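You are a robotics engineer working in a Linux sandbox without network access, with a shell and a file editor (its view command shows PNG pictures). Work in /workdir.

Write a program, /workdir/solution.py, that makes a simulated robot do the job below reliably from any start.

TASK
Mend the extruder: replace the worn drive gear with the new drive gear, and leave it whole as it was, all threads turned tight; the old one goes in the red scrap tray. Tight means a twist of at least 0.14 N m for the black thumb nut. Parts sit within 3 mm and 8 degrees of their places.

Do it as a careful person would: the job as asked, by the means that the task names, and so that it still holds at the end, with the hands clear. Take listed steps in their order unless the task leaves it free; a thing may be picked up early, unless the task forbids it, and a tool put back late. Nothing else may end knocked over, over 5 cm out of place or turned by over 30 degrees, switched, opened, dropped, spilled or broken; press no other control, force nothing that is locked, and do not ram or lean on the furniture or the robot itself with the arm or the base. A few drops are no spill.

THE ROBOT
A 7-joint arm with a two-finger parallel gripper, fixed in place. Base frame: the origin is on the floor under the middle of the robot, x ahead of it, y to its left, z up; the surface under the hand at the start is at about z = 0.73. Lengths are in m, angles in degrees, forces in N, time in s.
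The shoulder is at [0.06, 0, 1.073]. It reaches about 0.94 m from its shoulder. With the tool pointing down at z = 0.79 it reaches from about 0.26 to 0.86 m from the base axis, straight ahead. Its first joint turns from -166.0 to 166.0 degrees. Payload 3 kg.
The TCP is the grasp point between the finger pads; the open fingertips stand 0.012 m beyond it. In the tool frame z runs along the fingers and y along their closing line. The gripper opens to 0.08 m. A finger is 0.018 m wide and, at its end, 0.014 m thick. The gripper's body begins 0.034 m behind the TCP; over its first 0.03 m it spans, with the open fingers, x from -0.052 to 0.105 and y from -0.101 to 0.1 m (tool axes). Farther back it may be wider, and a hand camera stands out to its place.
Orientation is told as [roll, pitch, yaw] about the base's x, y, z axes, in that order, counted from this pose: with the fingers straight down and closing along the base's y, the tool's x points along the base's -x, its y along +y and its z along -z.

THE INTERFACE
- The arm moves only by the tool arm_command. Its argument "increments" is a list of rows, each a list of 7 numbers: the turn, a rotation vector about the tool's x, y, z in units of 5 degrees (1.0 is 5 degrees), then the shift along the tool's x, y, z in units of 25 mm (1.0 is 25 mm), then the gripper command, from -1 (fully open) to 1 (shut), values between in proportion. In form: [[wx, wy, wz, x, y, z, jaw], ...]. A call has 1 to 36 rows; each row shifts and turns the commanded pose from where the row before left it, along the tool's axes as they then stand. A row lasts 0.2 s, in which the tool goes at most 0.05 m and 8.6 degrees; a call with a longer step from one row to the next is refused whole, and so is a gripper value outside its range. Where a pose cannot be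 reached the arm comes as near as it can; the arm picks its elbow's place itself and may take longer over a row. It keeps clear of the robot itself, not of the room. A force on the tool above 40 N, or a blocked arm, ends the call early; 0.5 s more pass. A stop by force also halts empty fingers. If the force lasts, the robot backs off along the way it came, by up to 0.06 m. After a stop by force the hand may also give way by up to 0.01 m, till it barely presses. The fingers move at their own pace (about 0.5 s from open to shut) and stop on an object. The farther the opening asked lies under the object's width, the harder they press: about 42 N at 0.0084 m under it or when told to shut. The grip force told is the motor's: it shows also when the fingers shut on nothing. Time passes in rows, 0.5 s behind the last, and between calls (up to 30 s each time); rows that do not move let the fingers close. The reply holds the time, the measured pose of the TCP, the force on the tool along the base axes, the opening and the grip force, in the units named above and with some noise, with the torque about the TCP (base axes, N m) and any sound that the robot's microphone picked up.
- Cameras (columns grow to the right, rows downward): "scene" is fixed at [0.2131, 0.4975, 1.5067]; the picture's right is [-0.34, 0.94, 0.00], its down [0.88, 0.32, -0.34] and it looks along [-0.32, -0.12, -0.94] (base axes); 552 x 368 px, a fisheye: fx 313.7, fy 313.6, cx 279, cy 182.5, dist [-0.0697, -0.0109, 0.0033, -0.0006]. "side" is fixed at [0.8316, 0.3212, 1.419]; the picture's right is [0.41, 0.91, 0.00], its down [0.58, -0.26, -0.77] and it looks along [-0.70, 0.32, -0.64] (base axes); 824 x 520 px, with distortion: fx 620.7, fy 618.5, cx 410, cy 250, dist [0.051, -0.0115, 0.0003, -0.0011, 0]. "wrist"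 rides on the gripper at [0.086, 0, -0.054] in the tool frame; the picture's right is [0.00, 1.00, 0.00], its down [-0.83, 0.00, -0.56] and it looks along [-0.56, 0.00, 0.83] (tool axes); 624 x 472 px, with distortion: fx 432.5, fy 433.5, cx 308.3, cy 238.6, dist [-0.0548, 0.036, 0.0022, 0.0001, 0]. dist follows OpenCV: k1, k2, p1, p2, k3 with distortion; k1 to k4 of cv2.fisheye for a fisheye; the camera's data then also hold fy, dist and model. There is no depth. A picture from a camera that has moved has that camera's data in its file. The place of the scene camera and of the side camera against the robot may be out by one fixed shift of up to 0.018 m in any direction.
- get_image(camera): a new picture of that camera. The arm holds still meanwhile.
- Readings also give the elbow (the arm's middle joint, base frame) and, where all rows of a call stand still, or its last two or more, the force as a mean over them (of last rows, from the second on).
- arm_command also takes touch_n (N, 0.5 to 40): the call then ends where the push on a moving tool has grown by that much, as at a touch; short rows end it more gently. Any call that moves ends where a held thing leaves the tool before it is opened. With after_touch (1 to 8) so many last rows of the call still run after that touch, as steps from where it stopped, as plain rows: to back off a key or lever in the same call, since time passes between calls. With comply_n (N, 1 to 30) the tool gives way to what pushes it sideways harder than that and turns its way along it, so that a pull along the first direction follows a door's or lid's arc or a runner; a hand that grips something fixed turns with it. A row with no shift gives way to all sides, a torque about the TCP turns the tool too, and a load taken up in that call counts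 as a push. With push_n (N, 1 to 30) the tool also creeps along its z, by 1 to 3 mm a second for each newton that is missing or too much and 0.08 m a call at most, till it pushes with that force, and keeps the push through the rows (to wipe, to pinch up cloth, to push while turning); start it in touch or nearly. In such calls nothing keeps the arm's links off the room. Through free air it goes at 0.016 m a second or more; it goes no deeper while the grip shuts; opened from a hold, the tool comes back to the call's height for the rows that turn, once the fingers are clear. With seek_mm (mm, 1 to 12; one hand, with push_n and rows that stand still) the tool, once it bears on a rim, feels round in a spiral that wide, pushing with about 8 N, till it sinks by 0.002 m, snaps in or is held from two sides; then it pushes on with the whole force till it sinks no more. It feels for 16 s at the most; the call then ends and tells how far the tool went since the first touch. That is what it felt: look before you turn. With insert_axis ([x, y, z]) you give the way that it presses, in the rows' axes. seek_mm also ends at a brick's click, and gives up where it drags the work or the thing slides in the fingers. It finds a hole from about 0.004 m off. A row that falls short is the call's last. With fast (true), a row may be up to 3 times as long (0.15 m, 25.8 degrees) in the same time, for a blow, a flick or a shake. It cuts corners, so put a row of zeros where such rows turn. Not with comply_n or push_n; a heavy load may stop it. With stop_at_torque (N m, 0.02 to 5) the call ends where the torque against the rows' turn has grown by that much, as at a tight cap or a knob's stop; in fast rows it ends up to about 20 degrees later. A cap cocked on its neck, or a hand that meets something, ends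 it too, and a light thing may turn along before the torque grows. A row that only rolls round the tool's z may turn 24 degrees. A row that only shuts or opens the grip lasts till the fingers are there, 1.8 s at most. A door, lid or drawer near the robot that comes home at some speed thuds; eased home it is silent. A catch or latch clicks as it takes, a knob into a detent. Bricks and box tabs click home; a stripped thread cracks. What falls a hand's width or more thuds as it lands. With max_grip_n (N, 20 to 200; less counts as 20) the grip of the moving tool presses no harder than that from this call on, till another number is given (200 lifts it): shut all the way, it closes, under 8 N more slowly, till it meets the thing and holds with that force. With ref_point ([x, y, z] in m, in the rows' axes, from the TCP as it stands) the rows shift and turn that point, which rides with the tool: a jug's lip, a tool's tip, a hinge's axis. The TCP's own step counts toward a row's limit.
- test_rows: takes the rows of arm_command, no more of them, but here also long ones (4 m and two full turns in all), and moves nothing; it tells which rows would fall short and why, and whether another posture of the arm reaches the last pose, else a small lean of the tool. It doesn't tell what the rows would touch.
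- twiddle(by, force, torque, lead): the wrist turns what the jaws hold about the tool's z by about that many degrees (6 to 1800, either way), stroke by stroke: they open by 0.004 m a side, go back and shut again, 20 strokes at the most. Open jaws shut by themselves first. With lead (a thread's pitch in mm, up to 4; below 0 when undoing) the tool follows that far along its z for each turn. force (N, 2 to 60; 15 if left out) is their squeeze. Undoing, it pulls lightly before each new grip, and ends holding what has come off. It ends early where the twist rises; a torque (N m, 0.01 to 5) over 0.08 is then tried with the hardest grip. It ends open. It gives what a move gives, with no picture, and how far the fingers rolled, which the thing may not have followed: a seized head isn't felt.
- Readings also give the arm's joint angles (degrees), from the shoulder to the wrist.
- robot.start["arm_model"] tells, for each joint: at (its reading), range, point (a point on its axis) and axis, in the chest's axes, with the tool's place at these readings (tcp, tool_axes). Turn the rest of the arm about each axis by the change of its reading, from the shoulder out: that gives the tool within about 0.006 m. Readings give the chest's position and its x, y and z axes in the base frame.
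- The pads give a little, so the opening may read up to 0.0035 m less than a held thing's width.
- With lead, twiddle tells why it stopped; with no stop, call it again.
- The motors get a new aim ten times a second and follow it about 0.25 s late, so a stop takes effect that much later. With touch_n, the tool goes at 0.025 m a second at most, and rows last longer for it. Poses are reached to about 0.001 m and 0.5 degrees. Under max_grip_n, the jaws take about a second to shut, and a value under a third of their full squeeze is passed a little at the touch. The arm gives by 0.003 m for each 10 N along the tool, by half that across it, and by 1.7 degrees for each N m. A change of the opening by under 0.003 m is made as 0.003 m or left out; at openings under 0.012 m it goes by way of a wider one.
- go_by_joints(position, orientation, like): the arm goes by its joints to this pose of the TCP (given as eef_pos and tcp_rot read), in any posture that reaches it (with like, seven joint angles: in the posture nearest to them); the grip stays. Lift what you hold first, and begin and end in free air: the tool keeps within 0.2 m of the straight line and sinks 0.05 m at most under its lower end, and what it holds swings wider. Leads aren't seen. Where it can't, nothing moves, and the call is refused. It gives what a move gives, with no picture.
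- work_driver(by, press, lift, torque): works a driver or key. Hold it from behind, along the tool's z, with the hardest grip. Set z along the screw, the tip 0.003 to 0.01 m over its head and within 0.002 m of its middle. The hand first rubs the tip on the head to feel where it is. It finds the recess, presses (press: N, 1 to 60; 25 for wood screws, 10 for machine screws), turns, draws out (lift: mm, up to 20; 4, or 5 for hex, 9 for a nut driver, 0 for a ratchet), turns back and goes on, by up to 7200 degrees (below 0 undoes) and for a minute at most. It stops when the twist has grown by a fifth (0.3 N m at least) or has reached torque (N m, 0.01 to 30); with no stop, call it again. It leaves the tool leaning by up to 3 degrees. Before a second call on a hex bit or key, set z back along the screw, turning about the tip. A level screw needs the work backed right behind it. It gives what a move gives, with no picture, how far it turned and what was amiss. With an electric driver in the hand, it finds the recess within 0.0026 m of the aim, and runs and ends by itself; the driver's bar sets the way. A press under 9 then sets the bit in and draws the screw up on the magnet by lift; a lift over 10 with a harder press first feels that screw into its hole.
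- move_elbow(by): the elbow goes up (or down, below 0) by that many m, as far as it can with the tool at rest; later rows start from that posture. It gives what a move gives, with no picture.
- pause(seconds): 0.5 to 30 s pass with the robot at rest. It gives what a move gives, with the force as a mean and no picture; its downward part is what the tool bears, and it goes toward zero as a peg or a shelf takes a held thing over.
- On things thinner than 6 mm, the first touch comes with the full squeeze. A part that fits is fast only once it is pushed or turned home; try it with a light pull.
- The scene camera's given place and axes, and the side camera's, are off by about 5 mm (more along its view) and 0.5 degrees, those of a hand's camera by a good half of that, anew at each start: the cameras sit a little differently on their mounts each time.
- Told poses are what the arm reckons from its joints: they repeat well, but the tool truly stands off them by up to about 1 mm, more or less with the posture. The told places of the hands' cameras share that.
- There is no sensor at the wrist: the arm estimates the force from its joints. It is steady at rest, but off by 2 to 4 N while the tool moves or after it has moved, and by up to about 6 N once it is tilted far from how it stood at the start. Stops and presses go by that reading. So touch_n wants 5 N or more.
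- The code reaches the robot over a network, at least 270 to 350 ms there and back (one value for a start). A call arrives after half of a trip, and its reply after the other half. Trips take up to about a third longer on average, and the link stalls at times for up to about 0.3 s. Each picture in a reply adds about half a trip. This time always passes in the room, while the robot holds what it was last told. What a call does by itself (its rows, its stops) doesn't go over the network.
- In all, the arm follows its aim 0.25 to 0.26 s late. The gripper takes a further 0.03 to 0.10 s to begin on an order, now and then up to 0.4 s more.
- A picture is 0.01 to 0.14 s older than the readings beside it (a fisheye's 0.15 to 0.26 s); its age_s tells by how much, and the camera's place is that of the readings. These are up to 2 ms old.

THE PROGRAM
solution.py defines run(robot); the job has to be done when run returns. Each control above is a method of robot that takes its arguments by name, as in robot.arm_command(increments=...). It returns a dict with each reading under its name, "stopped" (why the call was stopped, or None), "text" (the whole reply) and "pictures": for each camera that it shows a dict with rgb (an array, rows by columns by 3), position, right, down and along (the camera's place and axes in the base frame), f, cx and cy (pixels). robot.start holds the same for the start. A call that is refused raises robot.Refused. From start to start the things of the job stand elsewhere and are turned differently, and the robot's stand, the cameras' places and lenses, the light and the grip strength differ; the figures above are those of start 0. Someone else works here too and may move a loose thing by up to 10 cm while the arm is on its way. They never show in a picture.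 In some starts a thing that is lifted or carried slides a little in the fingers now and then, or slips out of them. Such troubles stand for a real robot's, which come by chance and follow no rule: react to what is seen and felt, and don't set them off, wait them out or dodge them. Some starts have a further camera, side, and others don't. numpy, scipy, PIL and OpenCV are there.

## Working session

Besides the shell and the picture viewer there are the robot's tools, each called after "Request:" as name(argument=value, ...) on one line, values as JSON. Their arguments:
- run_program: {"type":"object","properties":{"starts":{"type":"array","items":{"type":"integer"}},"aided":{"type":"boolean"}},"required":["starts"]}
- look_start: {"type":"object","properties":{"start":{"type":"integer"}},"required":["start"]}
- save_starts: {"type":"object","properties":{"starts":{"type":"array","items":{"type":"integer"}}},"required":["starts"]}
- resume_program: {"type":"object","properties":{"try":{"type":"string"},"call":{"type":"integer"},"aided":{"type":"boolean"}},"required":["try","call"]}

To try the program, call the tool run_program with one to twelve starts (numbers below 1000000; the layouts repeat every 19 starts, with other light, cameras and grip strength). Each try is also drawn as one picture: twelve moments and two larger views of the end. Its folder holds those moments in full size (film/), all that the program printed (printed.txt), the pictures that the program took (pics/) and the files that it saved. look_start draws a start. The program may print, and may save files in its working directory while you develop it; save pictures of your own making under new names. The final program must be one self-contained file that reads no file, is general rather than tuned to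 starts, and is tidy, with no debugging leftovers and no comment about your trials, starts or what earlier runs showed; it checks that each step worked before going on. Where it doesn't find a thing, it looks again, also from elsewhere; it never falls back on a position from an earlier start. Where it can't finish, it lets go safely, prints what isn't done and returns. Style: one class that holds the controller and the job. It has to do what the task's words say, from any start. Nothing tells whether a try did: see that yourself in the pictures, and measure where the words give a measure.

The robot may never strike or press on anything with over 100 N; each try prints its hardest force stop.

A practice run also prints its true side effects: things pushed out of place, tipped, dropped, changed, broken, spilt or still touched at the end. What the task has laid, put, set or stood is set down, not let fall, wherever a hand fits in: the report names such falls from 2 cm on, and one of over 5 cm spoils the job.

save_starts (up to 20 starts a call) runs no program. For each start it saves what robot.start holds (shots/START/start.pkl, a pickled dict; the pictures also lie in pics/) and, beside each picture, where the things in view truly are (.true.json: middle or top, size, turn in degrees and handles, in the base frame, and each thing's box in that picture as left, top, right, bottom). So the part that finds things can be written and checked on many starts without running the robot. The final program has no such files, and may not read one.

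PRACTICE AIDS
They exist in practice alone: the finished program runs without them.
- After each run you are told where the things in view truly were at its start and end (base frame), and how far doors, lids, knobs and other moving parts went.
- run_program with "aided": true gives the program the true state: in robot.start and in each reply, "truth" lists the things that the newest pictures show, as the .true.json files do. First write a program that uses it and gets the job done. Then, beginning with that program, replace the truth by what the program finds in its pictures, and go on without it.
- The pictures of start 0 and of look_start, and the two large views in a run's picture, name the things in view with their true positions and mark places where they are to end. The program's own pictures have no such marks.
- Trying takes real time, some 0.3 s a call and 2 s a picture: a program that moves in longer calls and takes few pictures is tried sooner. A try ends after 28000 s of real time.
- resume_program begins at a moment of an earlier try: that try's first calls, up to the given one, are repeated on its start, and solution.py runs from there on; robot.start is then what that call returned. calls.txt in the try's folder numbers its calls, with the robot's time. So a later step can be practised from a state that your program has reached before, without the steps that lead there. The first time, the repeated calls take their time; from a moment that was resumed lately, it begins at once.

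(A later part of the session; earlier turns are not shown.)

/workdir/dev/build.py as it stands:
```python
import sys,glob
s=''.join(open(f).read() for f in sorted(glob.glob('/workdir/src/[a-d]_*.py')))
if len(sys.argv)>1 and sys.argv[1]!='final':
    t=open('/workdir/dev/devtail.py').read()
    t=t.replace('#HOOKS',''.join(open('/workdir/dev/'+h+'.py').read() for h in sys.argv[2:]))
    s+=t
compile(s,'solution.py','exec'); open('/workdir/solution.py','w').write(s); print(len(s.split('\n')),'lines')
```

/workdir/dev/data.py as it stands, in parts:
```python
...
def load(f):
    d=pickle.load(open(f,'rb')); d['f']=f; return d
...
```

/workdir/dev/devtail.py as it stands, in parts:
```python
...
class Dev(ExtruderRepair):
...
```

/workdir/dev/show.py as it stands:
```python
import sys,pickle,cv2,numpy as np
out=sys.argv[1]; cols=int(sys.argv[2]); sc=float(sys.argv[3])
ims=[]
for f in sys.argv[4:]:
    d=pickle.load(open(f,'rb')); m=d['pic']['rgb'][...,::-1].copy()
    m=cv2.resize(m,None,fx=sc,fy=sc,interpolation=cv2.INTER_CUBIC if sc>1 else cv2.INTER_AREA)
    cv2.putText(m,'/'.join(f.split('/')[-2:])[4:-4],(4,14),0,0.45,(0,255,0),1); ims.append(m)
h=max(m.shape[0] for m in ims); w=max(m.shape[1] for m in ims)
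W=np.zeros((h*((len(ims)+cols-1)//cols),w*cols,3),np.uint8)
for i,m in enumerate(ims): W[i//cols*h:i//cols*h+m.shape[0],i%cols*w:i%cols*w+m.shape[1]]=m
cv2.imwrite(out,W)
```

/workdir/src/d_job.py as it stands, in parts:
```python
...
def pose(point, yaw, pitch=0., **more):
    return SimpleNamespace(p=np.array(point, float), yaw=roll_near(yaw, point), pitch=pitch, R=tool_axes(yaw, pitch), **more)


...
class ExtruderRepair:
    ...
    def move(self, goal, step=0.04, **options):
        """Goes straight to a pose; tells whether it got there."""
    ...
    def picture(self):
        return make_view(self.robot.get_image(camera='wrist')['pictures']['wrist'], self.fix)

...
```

View /workdir/dev/a.png

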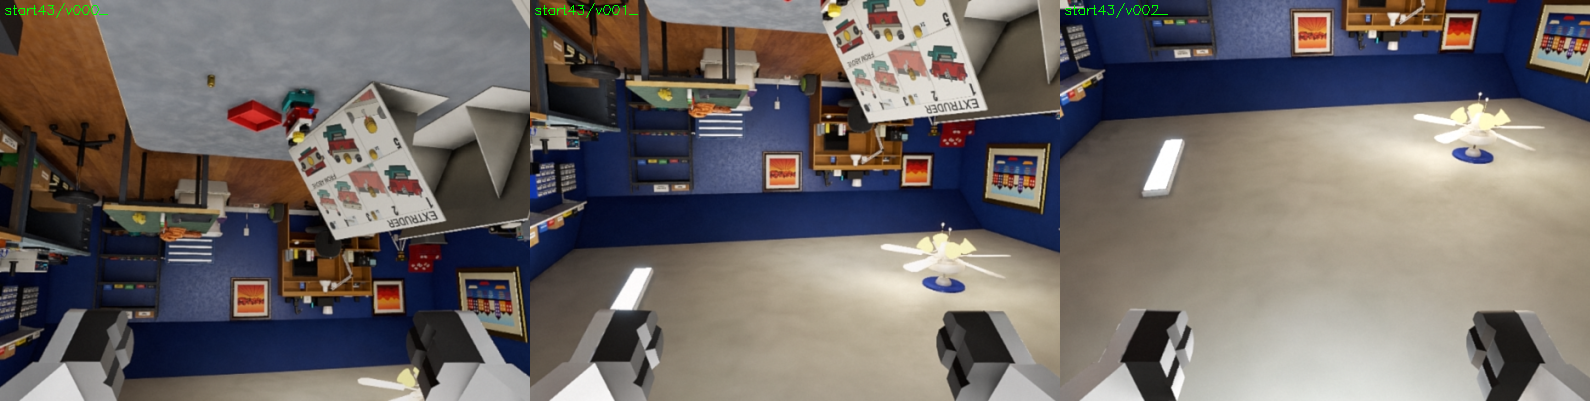

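```bash
cd /workdir && cat > dev/h_mast.py <<'EOF'
def _run(s):
    def show(t): r=s.reading; print(t,r['eef_pos'],r['tcp_rot'],r['joint angles'],r['elbow'],[x[:150] for x in r['text'].split('\n') if 'reach' in x])
    s.move(pose([-0.3,0.55,1.12],150)); show('a')
    g=s.here; g.yaw=295; s.move(g); show('b')
    for p in (-25,-45,-65):
        g=s.here; g.pitch=p; g.yaw=295; s.move(g); show('c'); s.picture()
Dev.run=_run
EOF
python dev/build.py dev h_mast
```

```text
1350 lines
```

Request:
run_program(starts=[43])

```text
start 43: the program ran to its end; ended at 17 s after 8 calls; force stops 0; side effects: none; picture: runs/021_start43/film.png
truly, at the start (base frame, m): new drive gear middle [0.136, 0.541, 0.739], turned 173.0 degrees; extruder cover middle [0.16, 0.733, 0.801], turned 8.0 degrees; black thumb nut middle [0.121, 0.728, 0.813], turned 8.0 degrees; black thumb nut middle [0.198, 0.739, 0.813], turned 8.0 degrees; feed knob middle [0.16, 0.733, 0.817], turned 8.0 degrees; worn drive gear middle [0.16, 0.733, 0.786], turned 8.0 degrees; red scrap tray top [0.256, 0.671, 0.734], turned 62.0 degrees
truly, at the end (base frame, m): new drive gear middle [0.136, 0.541, 0.739], turned 173.0 degrees; extruder cover middle [0.16, 0.733, 0.801], turned 8.0 degrees; black thumb nut middle [0.121, 0.728, 0.813], turned 8.0 degrees; black thumb nut middle [0.198, 0.739, 0.813], turned 8.0 degrees; feed knob middle [0.16, 0.733, 0.817], turned 8.0 degrees; worn drive gear middle [0.16, 0.733, 0.786], turned 8.0 degrees; red scrap tray top [0.256, 0.671, 0.734], turned 62.0 degrees; red fuse middle [-0.246, 0.631, 0.749], turned 8.0 degrees; blue fuse middle [-0.195, 0.638, 0.749], turned 8.0 degrees; grey relay middle [-0.227, 0.682, 0.753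], turned 8.0 degrees; fuse holder middle [-0.227, 0.686, 0.738], turned 8.0 degrees; green terminal plug middle [-0.234, 0.736, 0.748], turned 8.0 degrees; fan bridge middle [-0.428, 0.755, 0.751], turned 8.0 degrees
a [-0.2937, 0.5424, 1.1202] [0.1, 0.3, 143.9] [-0.3, -62.2, 82.6, 84.8, 62.5, 99.3, -53.1] [-0.2138, 0.0831, 1.2299] ["out of reach, approached as far as the arm can: row 22 (row 22: the arm would meet the robot's body; short by 0.01 m and 6.0 degrees)"]
b [-0.2939, 0.5421, 1.1202] [-0.3, 0.6, -64.9] [0.6, -61.2, 83.1, 86.0, 62.1, 97.6, -204.2] [-0.213, 0.079, 1.2342] []
c [-0.294, 0.5422, 1.12] [-0.3, 0.6, -65.1] [0.6, -61.3, 83.0, 86.0, 62.1, 97.6, -204.0] [-0.213, 0.079, 1.2342] ["out of reach, approached as far as the arm can: row 1 (row 1: the arm would meet the robot's body; short by 0.0 m and 6.0 degrees)"]
c [-0.294, 0.5422, 1.12] [-0.3, 0.6, -65.1] [0.6, -61.3, 83.0, 86.0, 62.1, 97.6, -204.0] [-0.213, 0.079, 1.2342] ["out of reach, approached as far as the arm can: row 1 (row 1: the arm would meet the robot's body; short by 0.0 m and 7.0 degrees)"]
c [-0.294, 0.5422, 1.12] [-0.3, 0.6, -65.1] [0.6, -61.3, 83.0, 86.0, 62.1, 97.6, -204.0] [-0.213, 0.079, 1.2342] ["out of reach, approached as far as the arm can: row 1 (row 1: the arm would meet the robot's body; short by 0.0 m and 7.0 degrees)"]
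time 16 calls 8 pictures 3 cpu 0
```

```bash
cd /workdir && python dev/show.py dev/a.png 3 0.85 runs/021_start43/v*.pkl
```

```text
(no output)
```

View /workdir/dev/a.png

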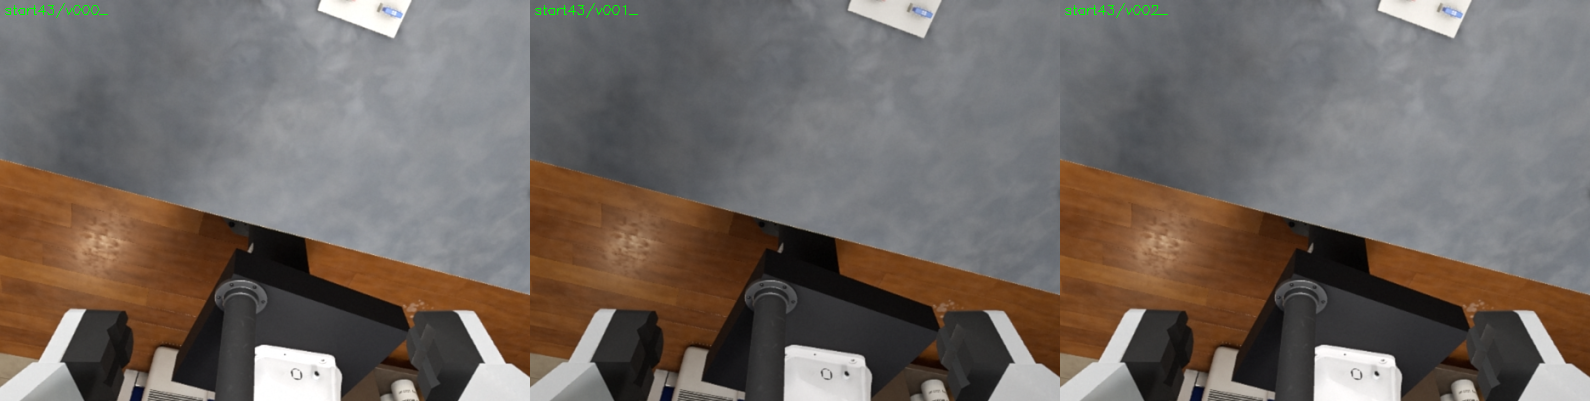

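Request:
save_starts(starts=[1000,1001,1002,1003,1004,1005,1006,1007,1008,1009,1010,1011,1012,1013,1014,1015,1016,1017,1018,1019])

```text
shots/1000: start.pkl, pics/000_scene.true.json, pics/000_wrist.true.json, pics/000_side.true.json
shots/1001: start.pkl, pics/000_scene.true.json, pics/000_wrist.true.json, pics/000_side.true.json
shots/1002: start.pkl, pics/000_scene.true.json, pics/000_wrist.true.json, pics/000_side.true.json
shots/1003: start.pkl, pics/000_scene.true.json, pics/000_wrist.true.json, pics/000_side.true.json
shots/1004: start.pkl, pics/000_scene.true.json, pics/000_wrist.true.json, pics/000_side.true.json
shots/1005: start.pkl, pics/000_scene.true.json, pics/000_wrist.true.json, pics/000_side.true.json
shots/1006: start.pkl, pics/000_scene.true.json, pics/000_wrist.true.json, pics/000_side.true.json
shots/1007: start.pkl, pics/000_scene.true.json, pics/000_wrist.true.json, pics/000_side.true.json
shots/1008: start.pkl, pics/000_scene.true.json, pics/000_wrist.true.json, pics/000_side.true.json
shots/1009: start.pkl, pics/000_scene.true.json, pics/000_wrist.true.json, pics/000_side.true.json
shots/1010: start.pkl, pics/000_scene.true.json, pics/000_wrist.true.json, pics/000_side.true.json
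shots/1011: start.pkl, pics/000_scene.true.json, pics/000_wrist.true.json, pics/000_side.true.json
shots/1012: start.pkl, pics/000_scene.true.json, pics/000_wrist.true.json, pics/000_side.true.json
shots/1013: start.pkl, pics/000_scene.true.json, pics/000_wrist.true.json, pics/000_side.true.json
shots/1014: start.pkl, pics/000_scene.true.json, pics/000_wrist.true.json, pics/000_side.true.json
shots/1015: start.pkl, pics/000_scene.true.json, pics/000_wrist.true.json, pics/000_side.true.json
shots/1016: start.pkl, pics/000_scene.true.json, pics/000_wrist.true.json, pics/000_side.true.json
shots/1017: start.pkl, pics/000_scene.true.json, pics/000_wrist.true.json, pics/000_side.true.json
shots/1018: start.pkl, pics/000_scene.true.json, pics/000_wrist.true.json, pics/000_side.true.json
shots/1019: start.pkl, pics/000_scene.true.json, pics/000_wrist.true.json, pics/000_side.true.json
```

Request:
save_starts(starts=[1020,1021,1022,1023,1024,1025,1026,1027,1028,1029,1030,1031,1032,1033,1034,1035,1036,1037,1038,1039])

```text
shots/1020: start.pkl, pics/000_scene.true.json, pics/000_wrist.true.json, pics/000_side.true.json
shots/1021: start.pkl, pics/000_scene.true.json, pics/000_wrist.true.json, pics/000_side.true.json
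shots/1022: start.pkl, pics/000_scene.true.json, pics/000_wrist.true.json, pics/000_side.true.json
shots/1023: start.pkl, pics/000_scene.true.json, pics/000_wrist.true.json, pics/000_side.true.json
shots/1024: start.pkl, pics/000_scene.true.json, pics/000_wrist.true.json, pics/000_side.true.json
shots/1025: start.pkl, pics/000_scene.true.json, pics/000_wrist.true.json, pics/000_side.true.json
shots/1026: start.pkl, pics/000_scene.true.json, pics/000_wrist.true.json, pics/000_side.true.json
shots/1027: start.pkl, pics/000_scene.true.json, pics/000_wrist.true.json, pics/000_side.true.json
shots/1028: start.pkl, pics/000_scene.true.json, pics/000_wrist.true.json, pics/000_side.true.json
shots/1029: start.pkl, pics/000_scene.true.json, pics/000_wrist.true.json, pics/000_side.true.json
shots/1030: start.pkl, pics/000_scene.true.json, pics/000_wrist.true.json, pics/000_side.true.json
shots/1031: start.pkl, pics/000_scene.true.json, pics/000_wrist.true.json, pics/000_side.true.json
shots/1032: start.pkl, pics/000_scene.true.json, pics/000_wrist.true.json, pics/000_side.true.json
shots/1033: start.pkl, pics/000_scene.true.json, pics/000_wrist.true.json, pics/000_side.true.json
shots/1034: start.pkl, pics/000_scene.true.json, pics/000_wrist.true.json, pics/000_side.true.json
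shots/1035: start.pkl, pics/000_scene.true.json, pics/000_wrist.true.json, pics/000_side.true.json
shots/1036: start.pkl, pics/000_scene.true.json, pics/000_wrist.true.json, pics/000_side.true.json
shots/1037: start.pkl, pics/000_scene.true.json, pics/000_wrist.true.json, pics/000_side.true.json
shots/1038: start.pkl, pics/000_scene.true.json, pics/000_wrist.true.json, pics/000_side.true.json
shots/1039: start.pkl, pics/000_scene.true.json, pics/000_wrist.true.json, pics/000_side.true.json
```

Request:
save_starts(starts=[1040,1041,1042,1043,1044,1045,1046,1047,1048,1049,1050,1051,1052,1053,1054,1055,1056,1057,1058,1059])

```text
shots/1040: start.pkl, pics/000_scene.true.json, pics/000_wrist.true.json, pics/000_side.true.json
shots/1041: start.pkl, pics/000_scene.true.json, pics/000_wrist.true.json, pics/000_side.true.json
shots/1042: start.pkl, pics/000_scene.true.json, pics/000_wrist.true.json, pics/000_side.true.json
shots/1043: start.pkl, pics/000_scene.true.json, pics/000_wrist.true.json, pics/000_side.true.json
shots/1044: start.pkl, pics/000_scene.true.json, pics/000_wrist.true.json, pics/000_side.true.json
shots/1045: start.pkl, pics/000_scene.true.json, pics/000_wrist.true.json, pics/000_side.true.json
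shots/1046: start.pkl, pics/000_scene.true.json, pics/000_wrist.true.json, pics/000_side.true.json
shots/1047: start.pkl, pics/000_scene.true.json, pics/000_wrist.true.json, pics/000_side.true.json
shots/1048: start.pkl, pics/000_scene.true.json, pics/000_wrist.true.json, pics/000_side.true.json
shots/1049: start.pkl, pics/000_scene.true.json, pics/000_wrist.true.json, pics/000_side.true.json
shots/1050: start.pkl, pics/000_scene.true.json, pics/000_wrist.true.json, pics/000_side.true.json
shots/1051: start.pkl, pics/000_scene.true.json, pics/000_wrist.true.json, pics/000_side.true.json
shots/1052: start.pkl, pics/000_scene.true.json, pics/000_wrist.true.json, pics/000_side.true.json
shots/1053: start.pkl, pics/000_scene.true.json, pics/000_wrist.true.json, pics/000_side.true.json
shots/1054: start.pkl, pics/000_scene.true.json, pics/000_wrist.true.json, pics/000_side.true.json
shots/1055: start.pkl, pics/000_scene.true.json, pics/000_wrist.true.json, pics/000_side.true.json
shots/1056: start.pkl, pics/000_scene.true.json, pics/000_wrist.true.json, pics/000_side.true.json
shots/1057: start.pkl, pics/000_scene.true.json, pics/000_wrist.true.json, pics/000_side.true.json
shots/1058: start.pkl, pics/000_scene.true.json, pics/000_wrist.true.json, pics/000_side.true.json
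shots/1059: start.pkl, pics/000_scene.true.json, pics/000_wrist.true.json, pics/000_side.true.json
```

```bash
cd /workdir && python - <<'EOF'
import pickle,numpy as np,glob
rows=[]
for f in glob.glob('shots/*/start.pkl'):
    s=int(f.split('/')[1]); d=pickle.load(open(f,'rb')); p=np.array(d['eef_pos'])
    rows.append((np.degrees(np.arctan2(p[1],p[0]-0.06)),s,s%19,d['eef_pos'],d['joint angles'][:3],d['elbow'],np.round(d['pictures']['scene']['position'],2).tolist()))
for r in sorted(rows)[::-1][:22]+sorted(rows)[:4]: print('%.0f'%r[0],*r[1:])
print(len(rows)); import collections; print(collections.Counter((round(r[6][0]*5)/5,round(abs(r[6][1])*7)/7//0.01,round(r[6][2]*6)/6//0.01) for r in rows))
EOF
```

```text
129 1009 2 [-0.2201, 0.3469, 1.0145] [60.6, -32.3, 65.4] [-0.0739, -0.0849, 1.3589] [0.39, -0.48, 1.53]
123 1039 13 [-0.1682, 0.3569, 1.0863] [60.9, -39.7, 53.4] [-0.0779, -0.111, 1.3469] [0.21, 0.65, 1.51]
115 1021 14 [-0.172, 0.4875, 1.1001] [67.7, -3.7, 46.9] [0.018, 0.0561, 1.3921] [0.05, 0.52, 1.35]
114 1014 7 [-0.1457, 0.4629, 1.0887] [83.2, -8.9, 29.5] [0.0219, 0.027, 1.396] [0.21, 0.51, 1.51]
111 1008 1 [-0.1352, 0.4993, 1.0229] [110.2, 1.0, 1.1] [0.028, 0.082, 1.387] [0.06, 0.64, 1.35]
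109 1027 1 [-0.1064, 0.4732, 1.0934] [80.2, -9.9, 27.9] [0.0249, 0.0241, 1.3969] [0.41, -0.49, 1.51]
106 1052 7 [-0.0666, 0.4356, 1.066] [68.7, -19.4, 35.3] [0.001, -0.0211, 1.3931] [0.05, 0.5, 1.35]
106 12 12 [-0.0716, 0.4737, 1.0647] [56.3, -13.4, 47.1] [-0.0012, 0.018, 1.3932] [0.22, 0.64, 1.35]
105 0 0 [-0.0527, 0.4112, 1.0999] [72.9, -25.8, 29.2] [0.0, -0.058, 1.3889] [0.21, 0.5, 1.51]
105 15 15 [-0.0627, 0.4661, 1.0345] [47.0, -15.6, 55.8] [-0.017, 0.017, 1.3898] [0.39, -0.64, 1.35]
104 1024 17 [-0.0528, 0.4438, 1.0144] [58.0, -15.9, 45.4] [-0.006, 0.005, 1.3931] [0.23, 0.64, 1.35]
101 7 7 [-0.0388, 0.4941, 1.0853] [57.9, -10.9, 41.5] [0.0141, 0.03, 1.395] [0.22, 0.65, 1.35]
101 1020 13 [-0.0314, 0.4829, 1.0985] [53.2, -15.4, 44.3] [-0.002, 0.013, 1.393] [0.38, 0.64, 1.36]
100 1041 15 [-0.0233, 0.4829, 1.0209] [43.8, -11.2, 54.8] [0.0029, 0.0392, 1.3921] [0.39, -0.64, 1.35]
99 1029 3 [-0.0013, 0.3993, 1.068] [59.4, -31.1, 36.3] [-0.036, -0.0661, 1.378] [0.39, 0.66, 1.51]
98 1028 2 [-0.0072, 0.4848, 1.0677] [30.5, -22.1, 62.7] [-0.05, 0.0209, 1.38] [0.4, 0.5, 1.35]
97 9 9 [0.0124, 0.3983, 1.0211] [59.7, -27.1, 36.5] [-0.0249, -0.048, 1.3849] [0.41, -0.64, 1.35]
96 6 6 [0.0174, 0.3763, 1.1061] [64.9, -35.9, 27.3] [-0.028, -0.0979, 1.3719] [0.21, 0.51, 1.51]
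94 1050 5 [0.0339, 0.3749, 1.0323] [68.9, -30.4, 24.5] [-0.006, -0.0761, 1.3841] [0.07, 0.65, 1.51]
92 8 8 [0.0417, 0.4448, 1.0527] [59.6, -19.2, 31.2] [0.0039, -0.01, 1.3951] [0.4, -0.49, 1.35]
90 1038 12 [0.0604, 0.417, 1.0437] [65.6, -22.7, 23.4] [0.0089, -0.0342, 1.394] [0.39, 0.63, 1.36]
86 1006 18 [0.0965, 0.4847, 1.0471] [71.9, -9.1, 13.4] [0.0509, 0.034, 1.398] [0.4, 0.51, 1.35]
-85 1017 10 [0.0962, -0.3996, 1.0628] [-83.3, -25.1, -1.4] [0.051, 0.059, 1.3939] [0.06, -0.51, 1.51]
-59 1018 11 [0.2378, -0.2986, 1.0348] [-58.8, -33.8, -0.5] [0.004, 0.0919, 1.381] [0.05, -0.63, 1.36]
-55 1055 10 [0.3228, -0.3701, 1.0083] [-52.5, -11.3, -2.1] [0.069, -0.0172, 1.3989] [0.39, 0.48, 1.53]
-47 1011 4 [0.3621, -0.323, 1.1086] [4.2, -29.1, -45.0] [-0.038, -0.0659, 1.3769] [0.41, -0.65, 1.51]
79
Counter({(0.4, 57.0, 133.0): 16, (0.0, 57.0, 133.0): 8, (0.2, 57.0, 133.0): 6, (0.2, 57.0, 149.0): 6, (0.4, 42.0, 133.0): 5, (0.4, 42.0, 149.0): 4, (0.2, 71.0, 133.0): 4, (0.2, 42.0, 149.0): 4, (0.4, 71.0, 149.0): 4, (0.2, 42.0, 133.0): 4, (0.0, 71.0, 149.0): 3, (0.0, 42.0, 133.0): 3, (0.4, 71.0, 133.0): 3, (0.4, 57.0, 149.0): 3, (0.0, 71.0, 133.0): 2, (0.0, 57.0, 149.0): 2, (0.2, 71.0, 149.0): 1, (0.0, 42.0, 149.0): 1})
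```

```bash
cd /workdir && python - <<'EOF'
import pickle,numpy as np,glob,cv2
c=[]
for f in glob.glob('shots/*/start.pkl'):
    d=pickle.load(open(f,'rb')); sg=np.sign(d['pictures']['scene']['position'][1])
    for n,p in d['pictures'].items():
        zs=[]
        for z in np.arange(0.7,1.7,0.02):
            q=(np.array([-0.16,0.175*sg,z])-p['position'])@np.array([p['right'],p['down'],p['along']]).T
            if q[2]<=0: continue
            x=q[:2]/q[2]
            if p.get('model')=='fisheye': r=np.linalg.norm(x); th=np.arctan(r); x=x/r*th*(1-0.07*th*th)
            u=x*p['f']+[p['cx'],p['cy']]
            if 0<u[0]<p['rgb'].shape[1] and 0<u[1]<p['rgb'].shape[0]: zs.append(z)
        if zs: c.append((max(zs),f,n,np.round(d['pictures']['scene']['position'],2).tolist()))
c.sort(reverse=True); ims=[]
for x in c[:6]:
    print(x); ims.append(cv2.resize(pickle.load(open(x[1],'rb'))['pictures'][x[2]]['rgb'][...,::-1],(552,368)))
cv2.imwrite('dev/a.png',np.vstack([np.hstack(ims[:3]),np.hstack(ims[3:])]))
EOF
```

```text
(np.float64(1.6800000000000008), 'shots/16/start.pkl', 'scene', [0.39, 0.63, 1.37])
(np.float64(1.6800000000000008), 'shots/1055/start.pkl', 'scene', [0.39, 0.48, 1.53])
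(np.float64(1.6800000000000008), 'shots/1044/start.pkl', 'scene', [0.4, -0.63, 1.36])
(np.float64(1.6800000000000008), 'shots/1038/start.pkl', 'scene', [0.39, 0.63, 1.36])
(np.float64(1.6800000000000008), 'shots/1009/start.pkl', 'scene', [0.39, -0.48, 1.53])
(np.float64(1.5400000000000007), 'shots/1053/start.pkl', 'scene', [0.39, 0.63, 1.36])
```

View /workdir/dev/a.png

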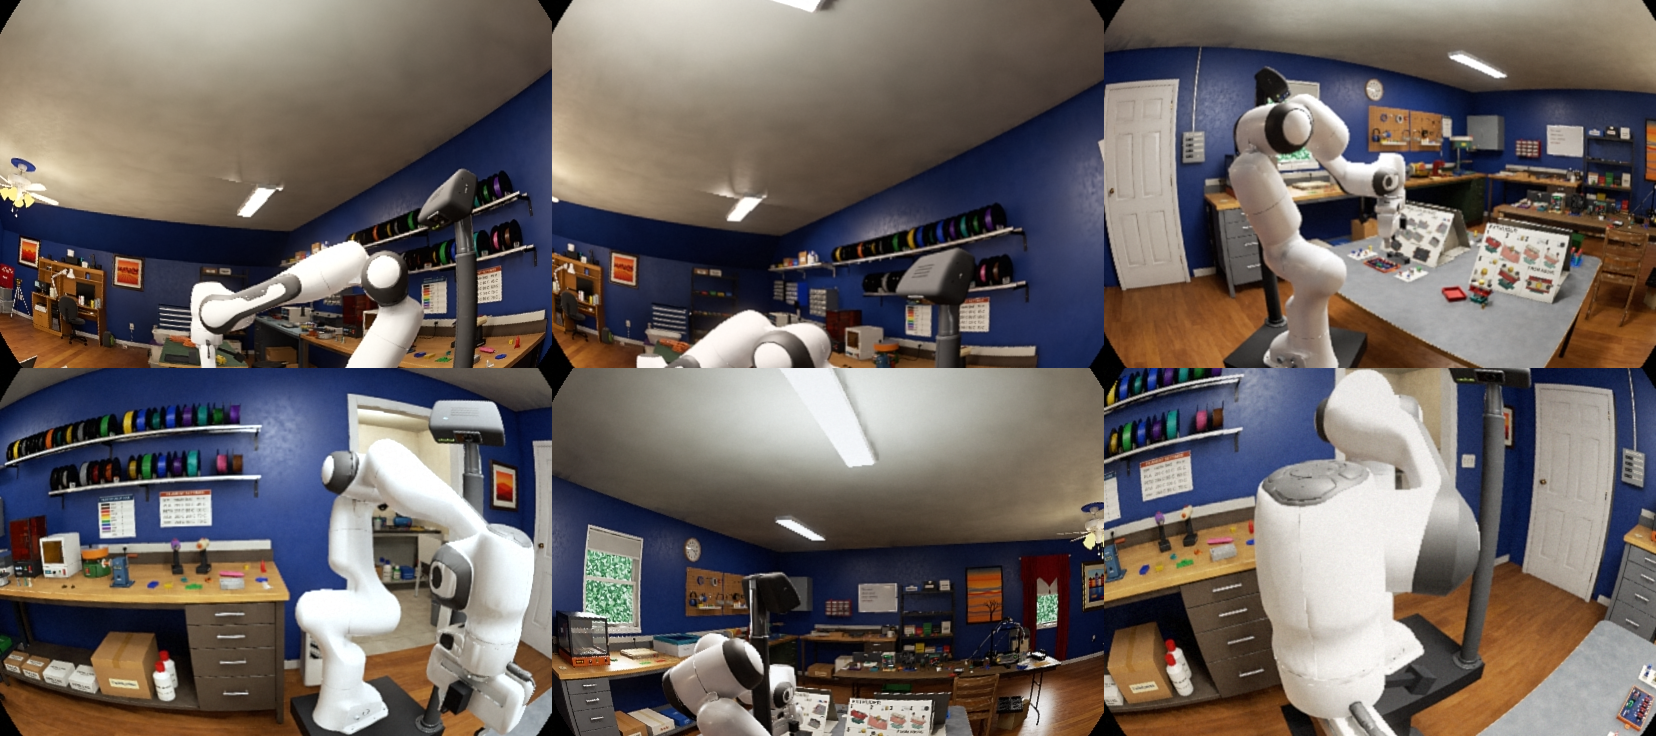

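```bash
cd /workdir && python - <<'EOF'
import json,numpy as np,cv2,pickle,glob
def rayc(c,u,v):
    K=np.array([[c['f'],0,c['cx']],[0,c['fy'],c['cy']],[0,0,1]]); p=np.array([[[u,v]]],float)
    q=(cv2.fisheye.undistortPoints(p,K,np.array(c['dist'])) if c.get('model')=='fisheye' else cv2.undistortPoints(p,K,np.array(c['dist'])))[0,0]
    d=q[0]*np.array(c['right'])+q[1]*np.array(c['down'])+c['along']; return np.array(c['position']),d/np.linalg.norm(d)
def tri(rs):
    A=sum(np.eye(3)-np.outer(d,d) for o,d in rs); b=sum((np.eye(3)-np.outer(d,d))@o for o,d in rs); x=np.linalg.solve(A,b)
    return x.round(3),[round(float(np.linalg.norm(np.cross(x-o,d))),3) for o,d in rs]
J=lambda f:json.load(open(f))
w=pickle.load(open(glob.glob('runs/021_start43/v000*')[0],'rb'))['pic']
print(tri([rayc(J('runs/018_start43/pics/000_side.json'),35*824/780,368*520/500),rayc(J('runs/018_start43/pics/000_scene.json'),85*552/780,402*368/500),rayc(w,283,349)]))
S=lambda s:pickle.load(open(f'shots/{s}/start.pkl','rb'))['pictures']['scene']
print('neck',tri([rayc(S(16),464,235),rayc(S(1055),948-552,318),rayc(S(1038),471,455-368),rayc(S(1009),759-552,620-368)]))
print('foot',tri([rayc(S(1044),1275-1104,322),rayc(S(1038),433,725-368),rayc(S(1053),1467-1104,662-368)]))
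EOF
```

```text
(array([-0.163,  0.175,  0.745]), [0.008, 0.012, 0.004])
neck (array([-0.167,  0.168,  1.466]), [0.009, 0.015, 0.016, 0.008])
foot (array([-0.19 ,  0.172,  0.737]), [0.006, 0.013, 0.016])
```

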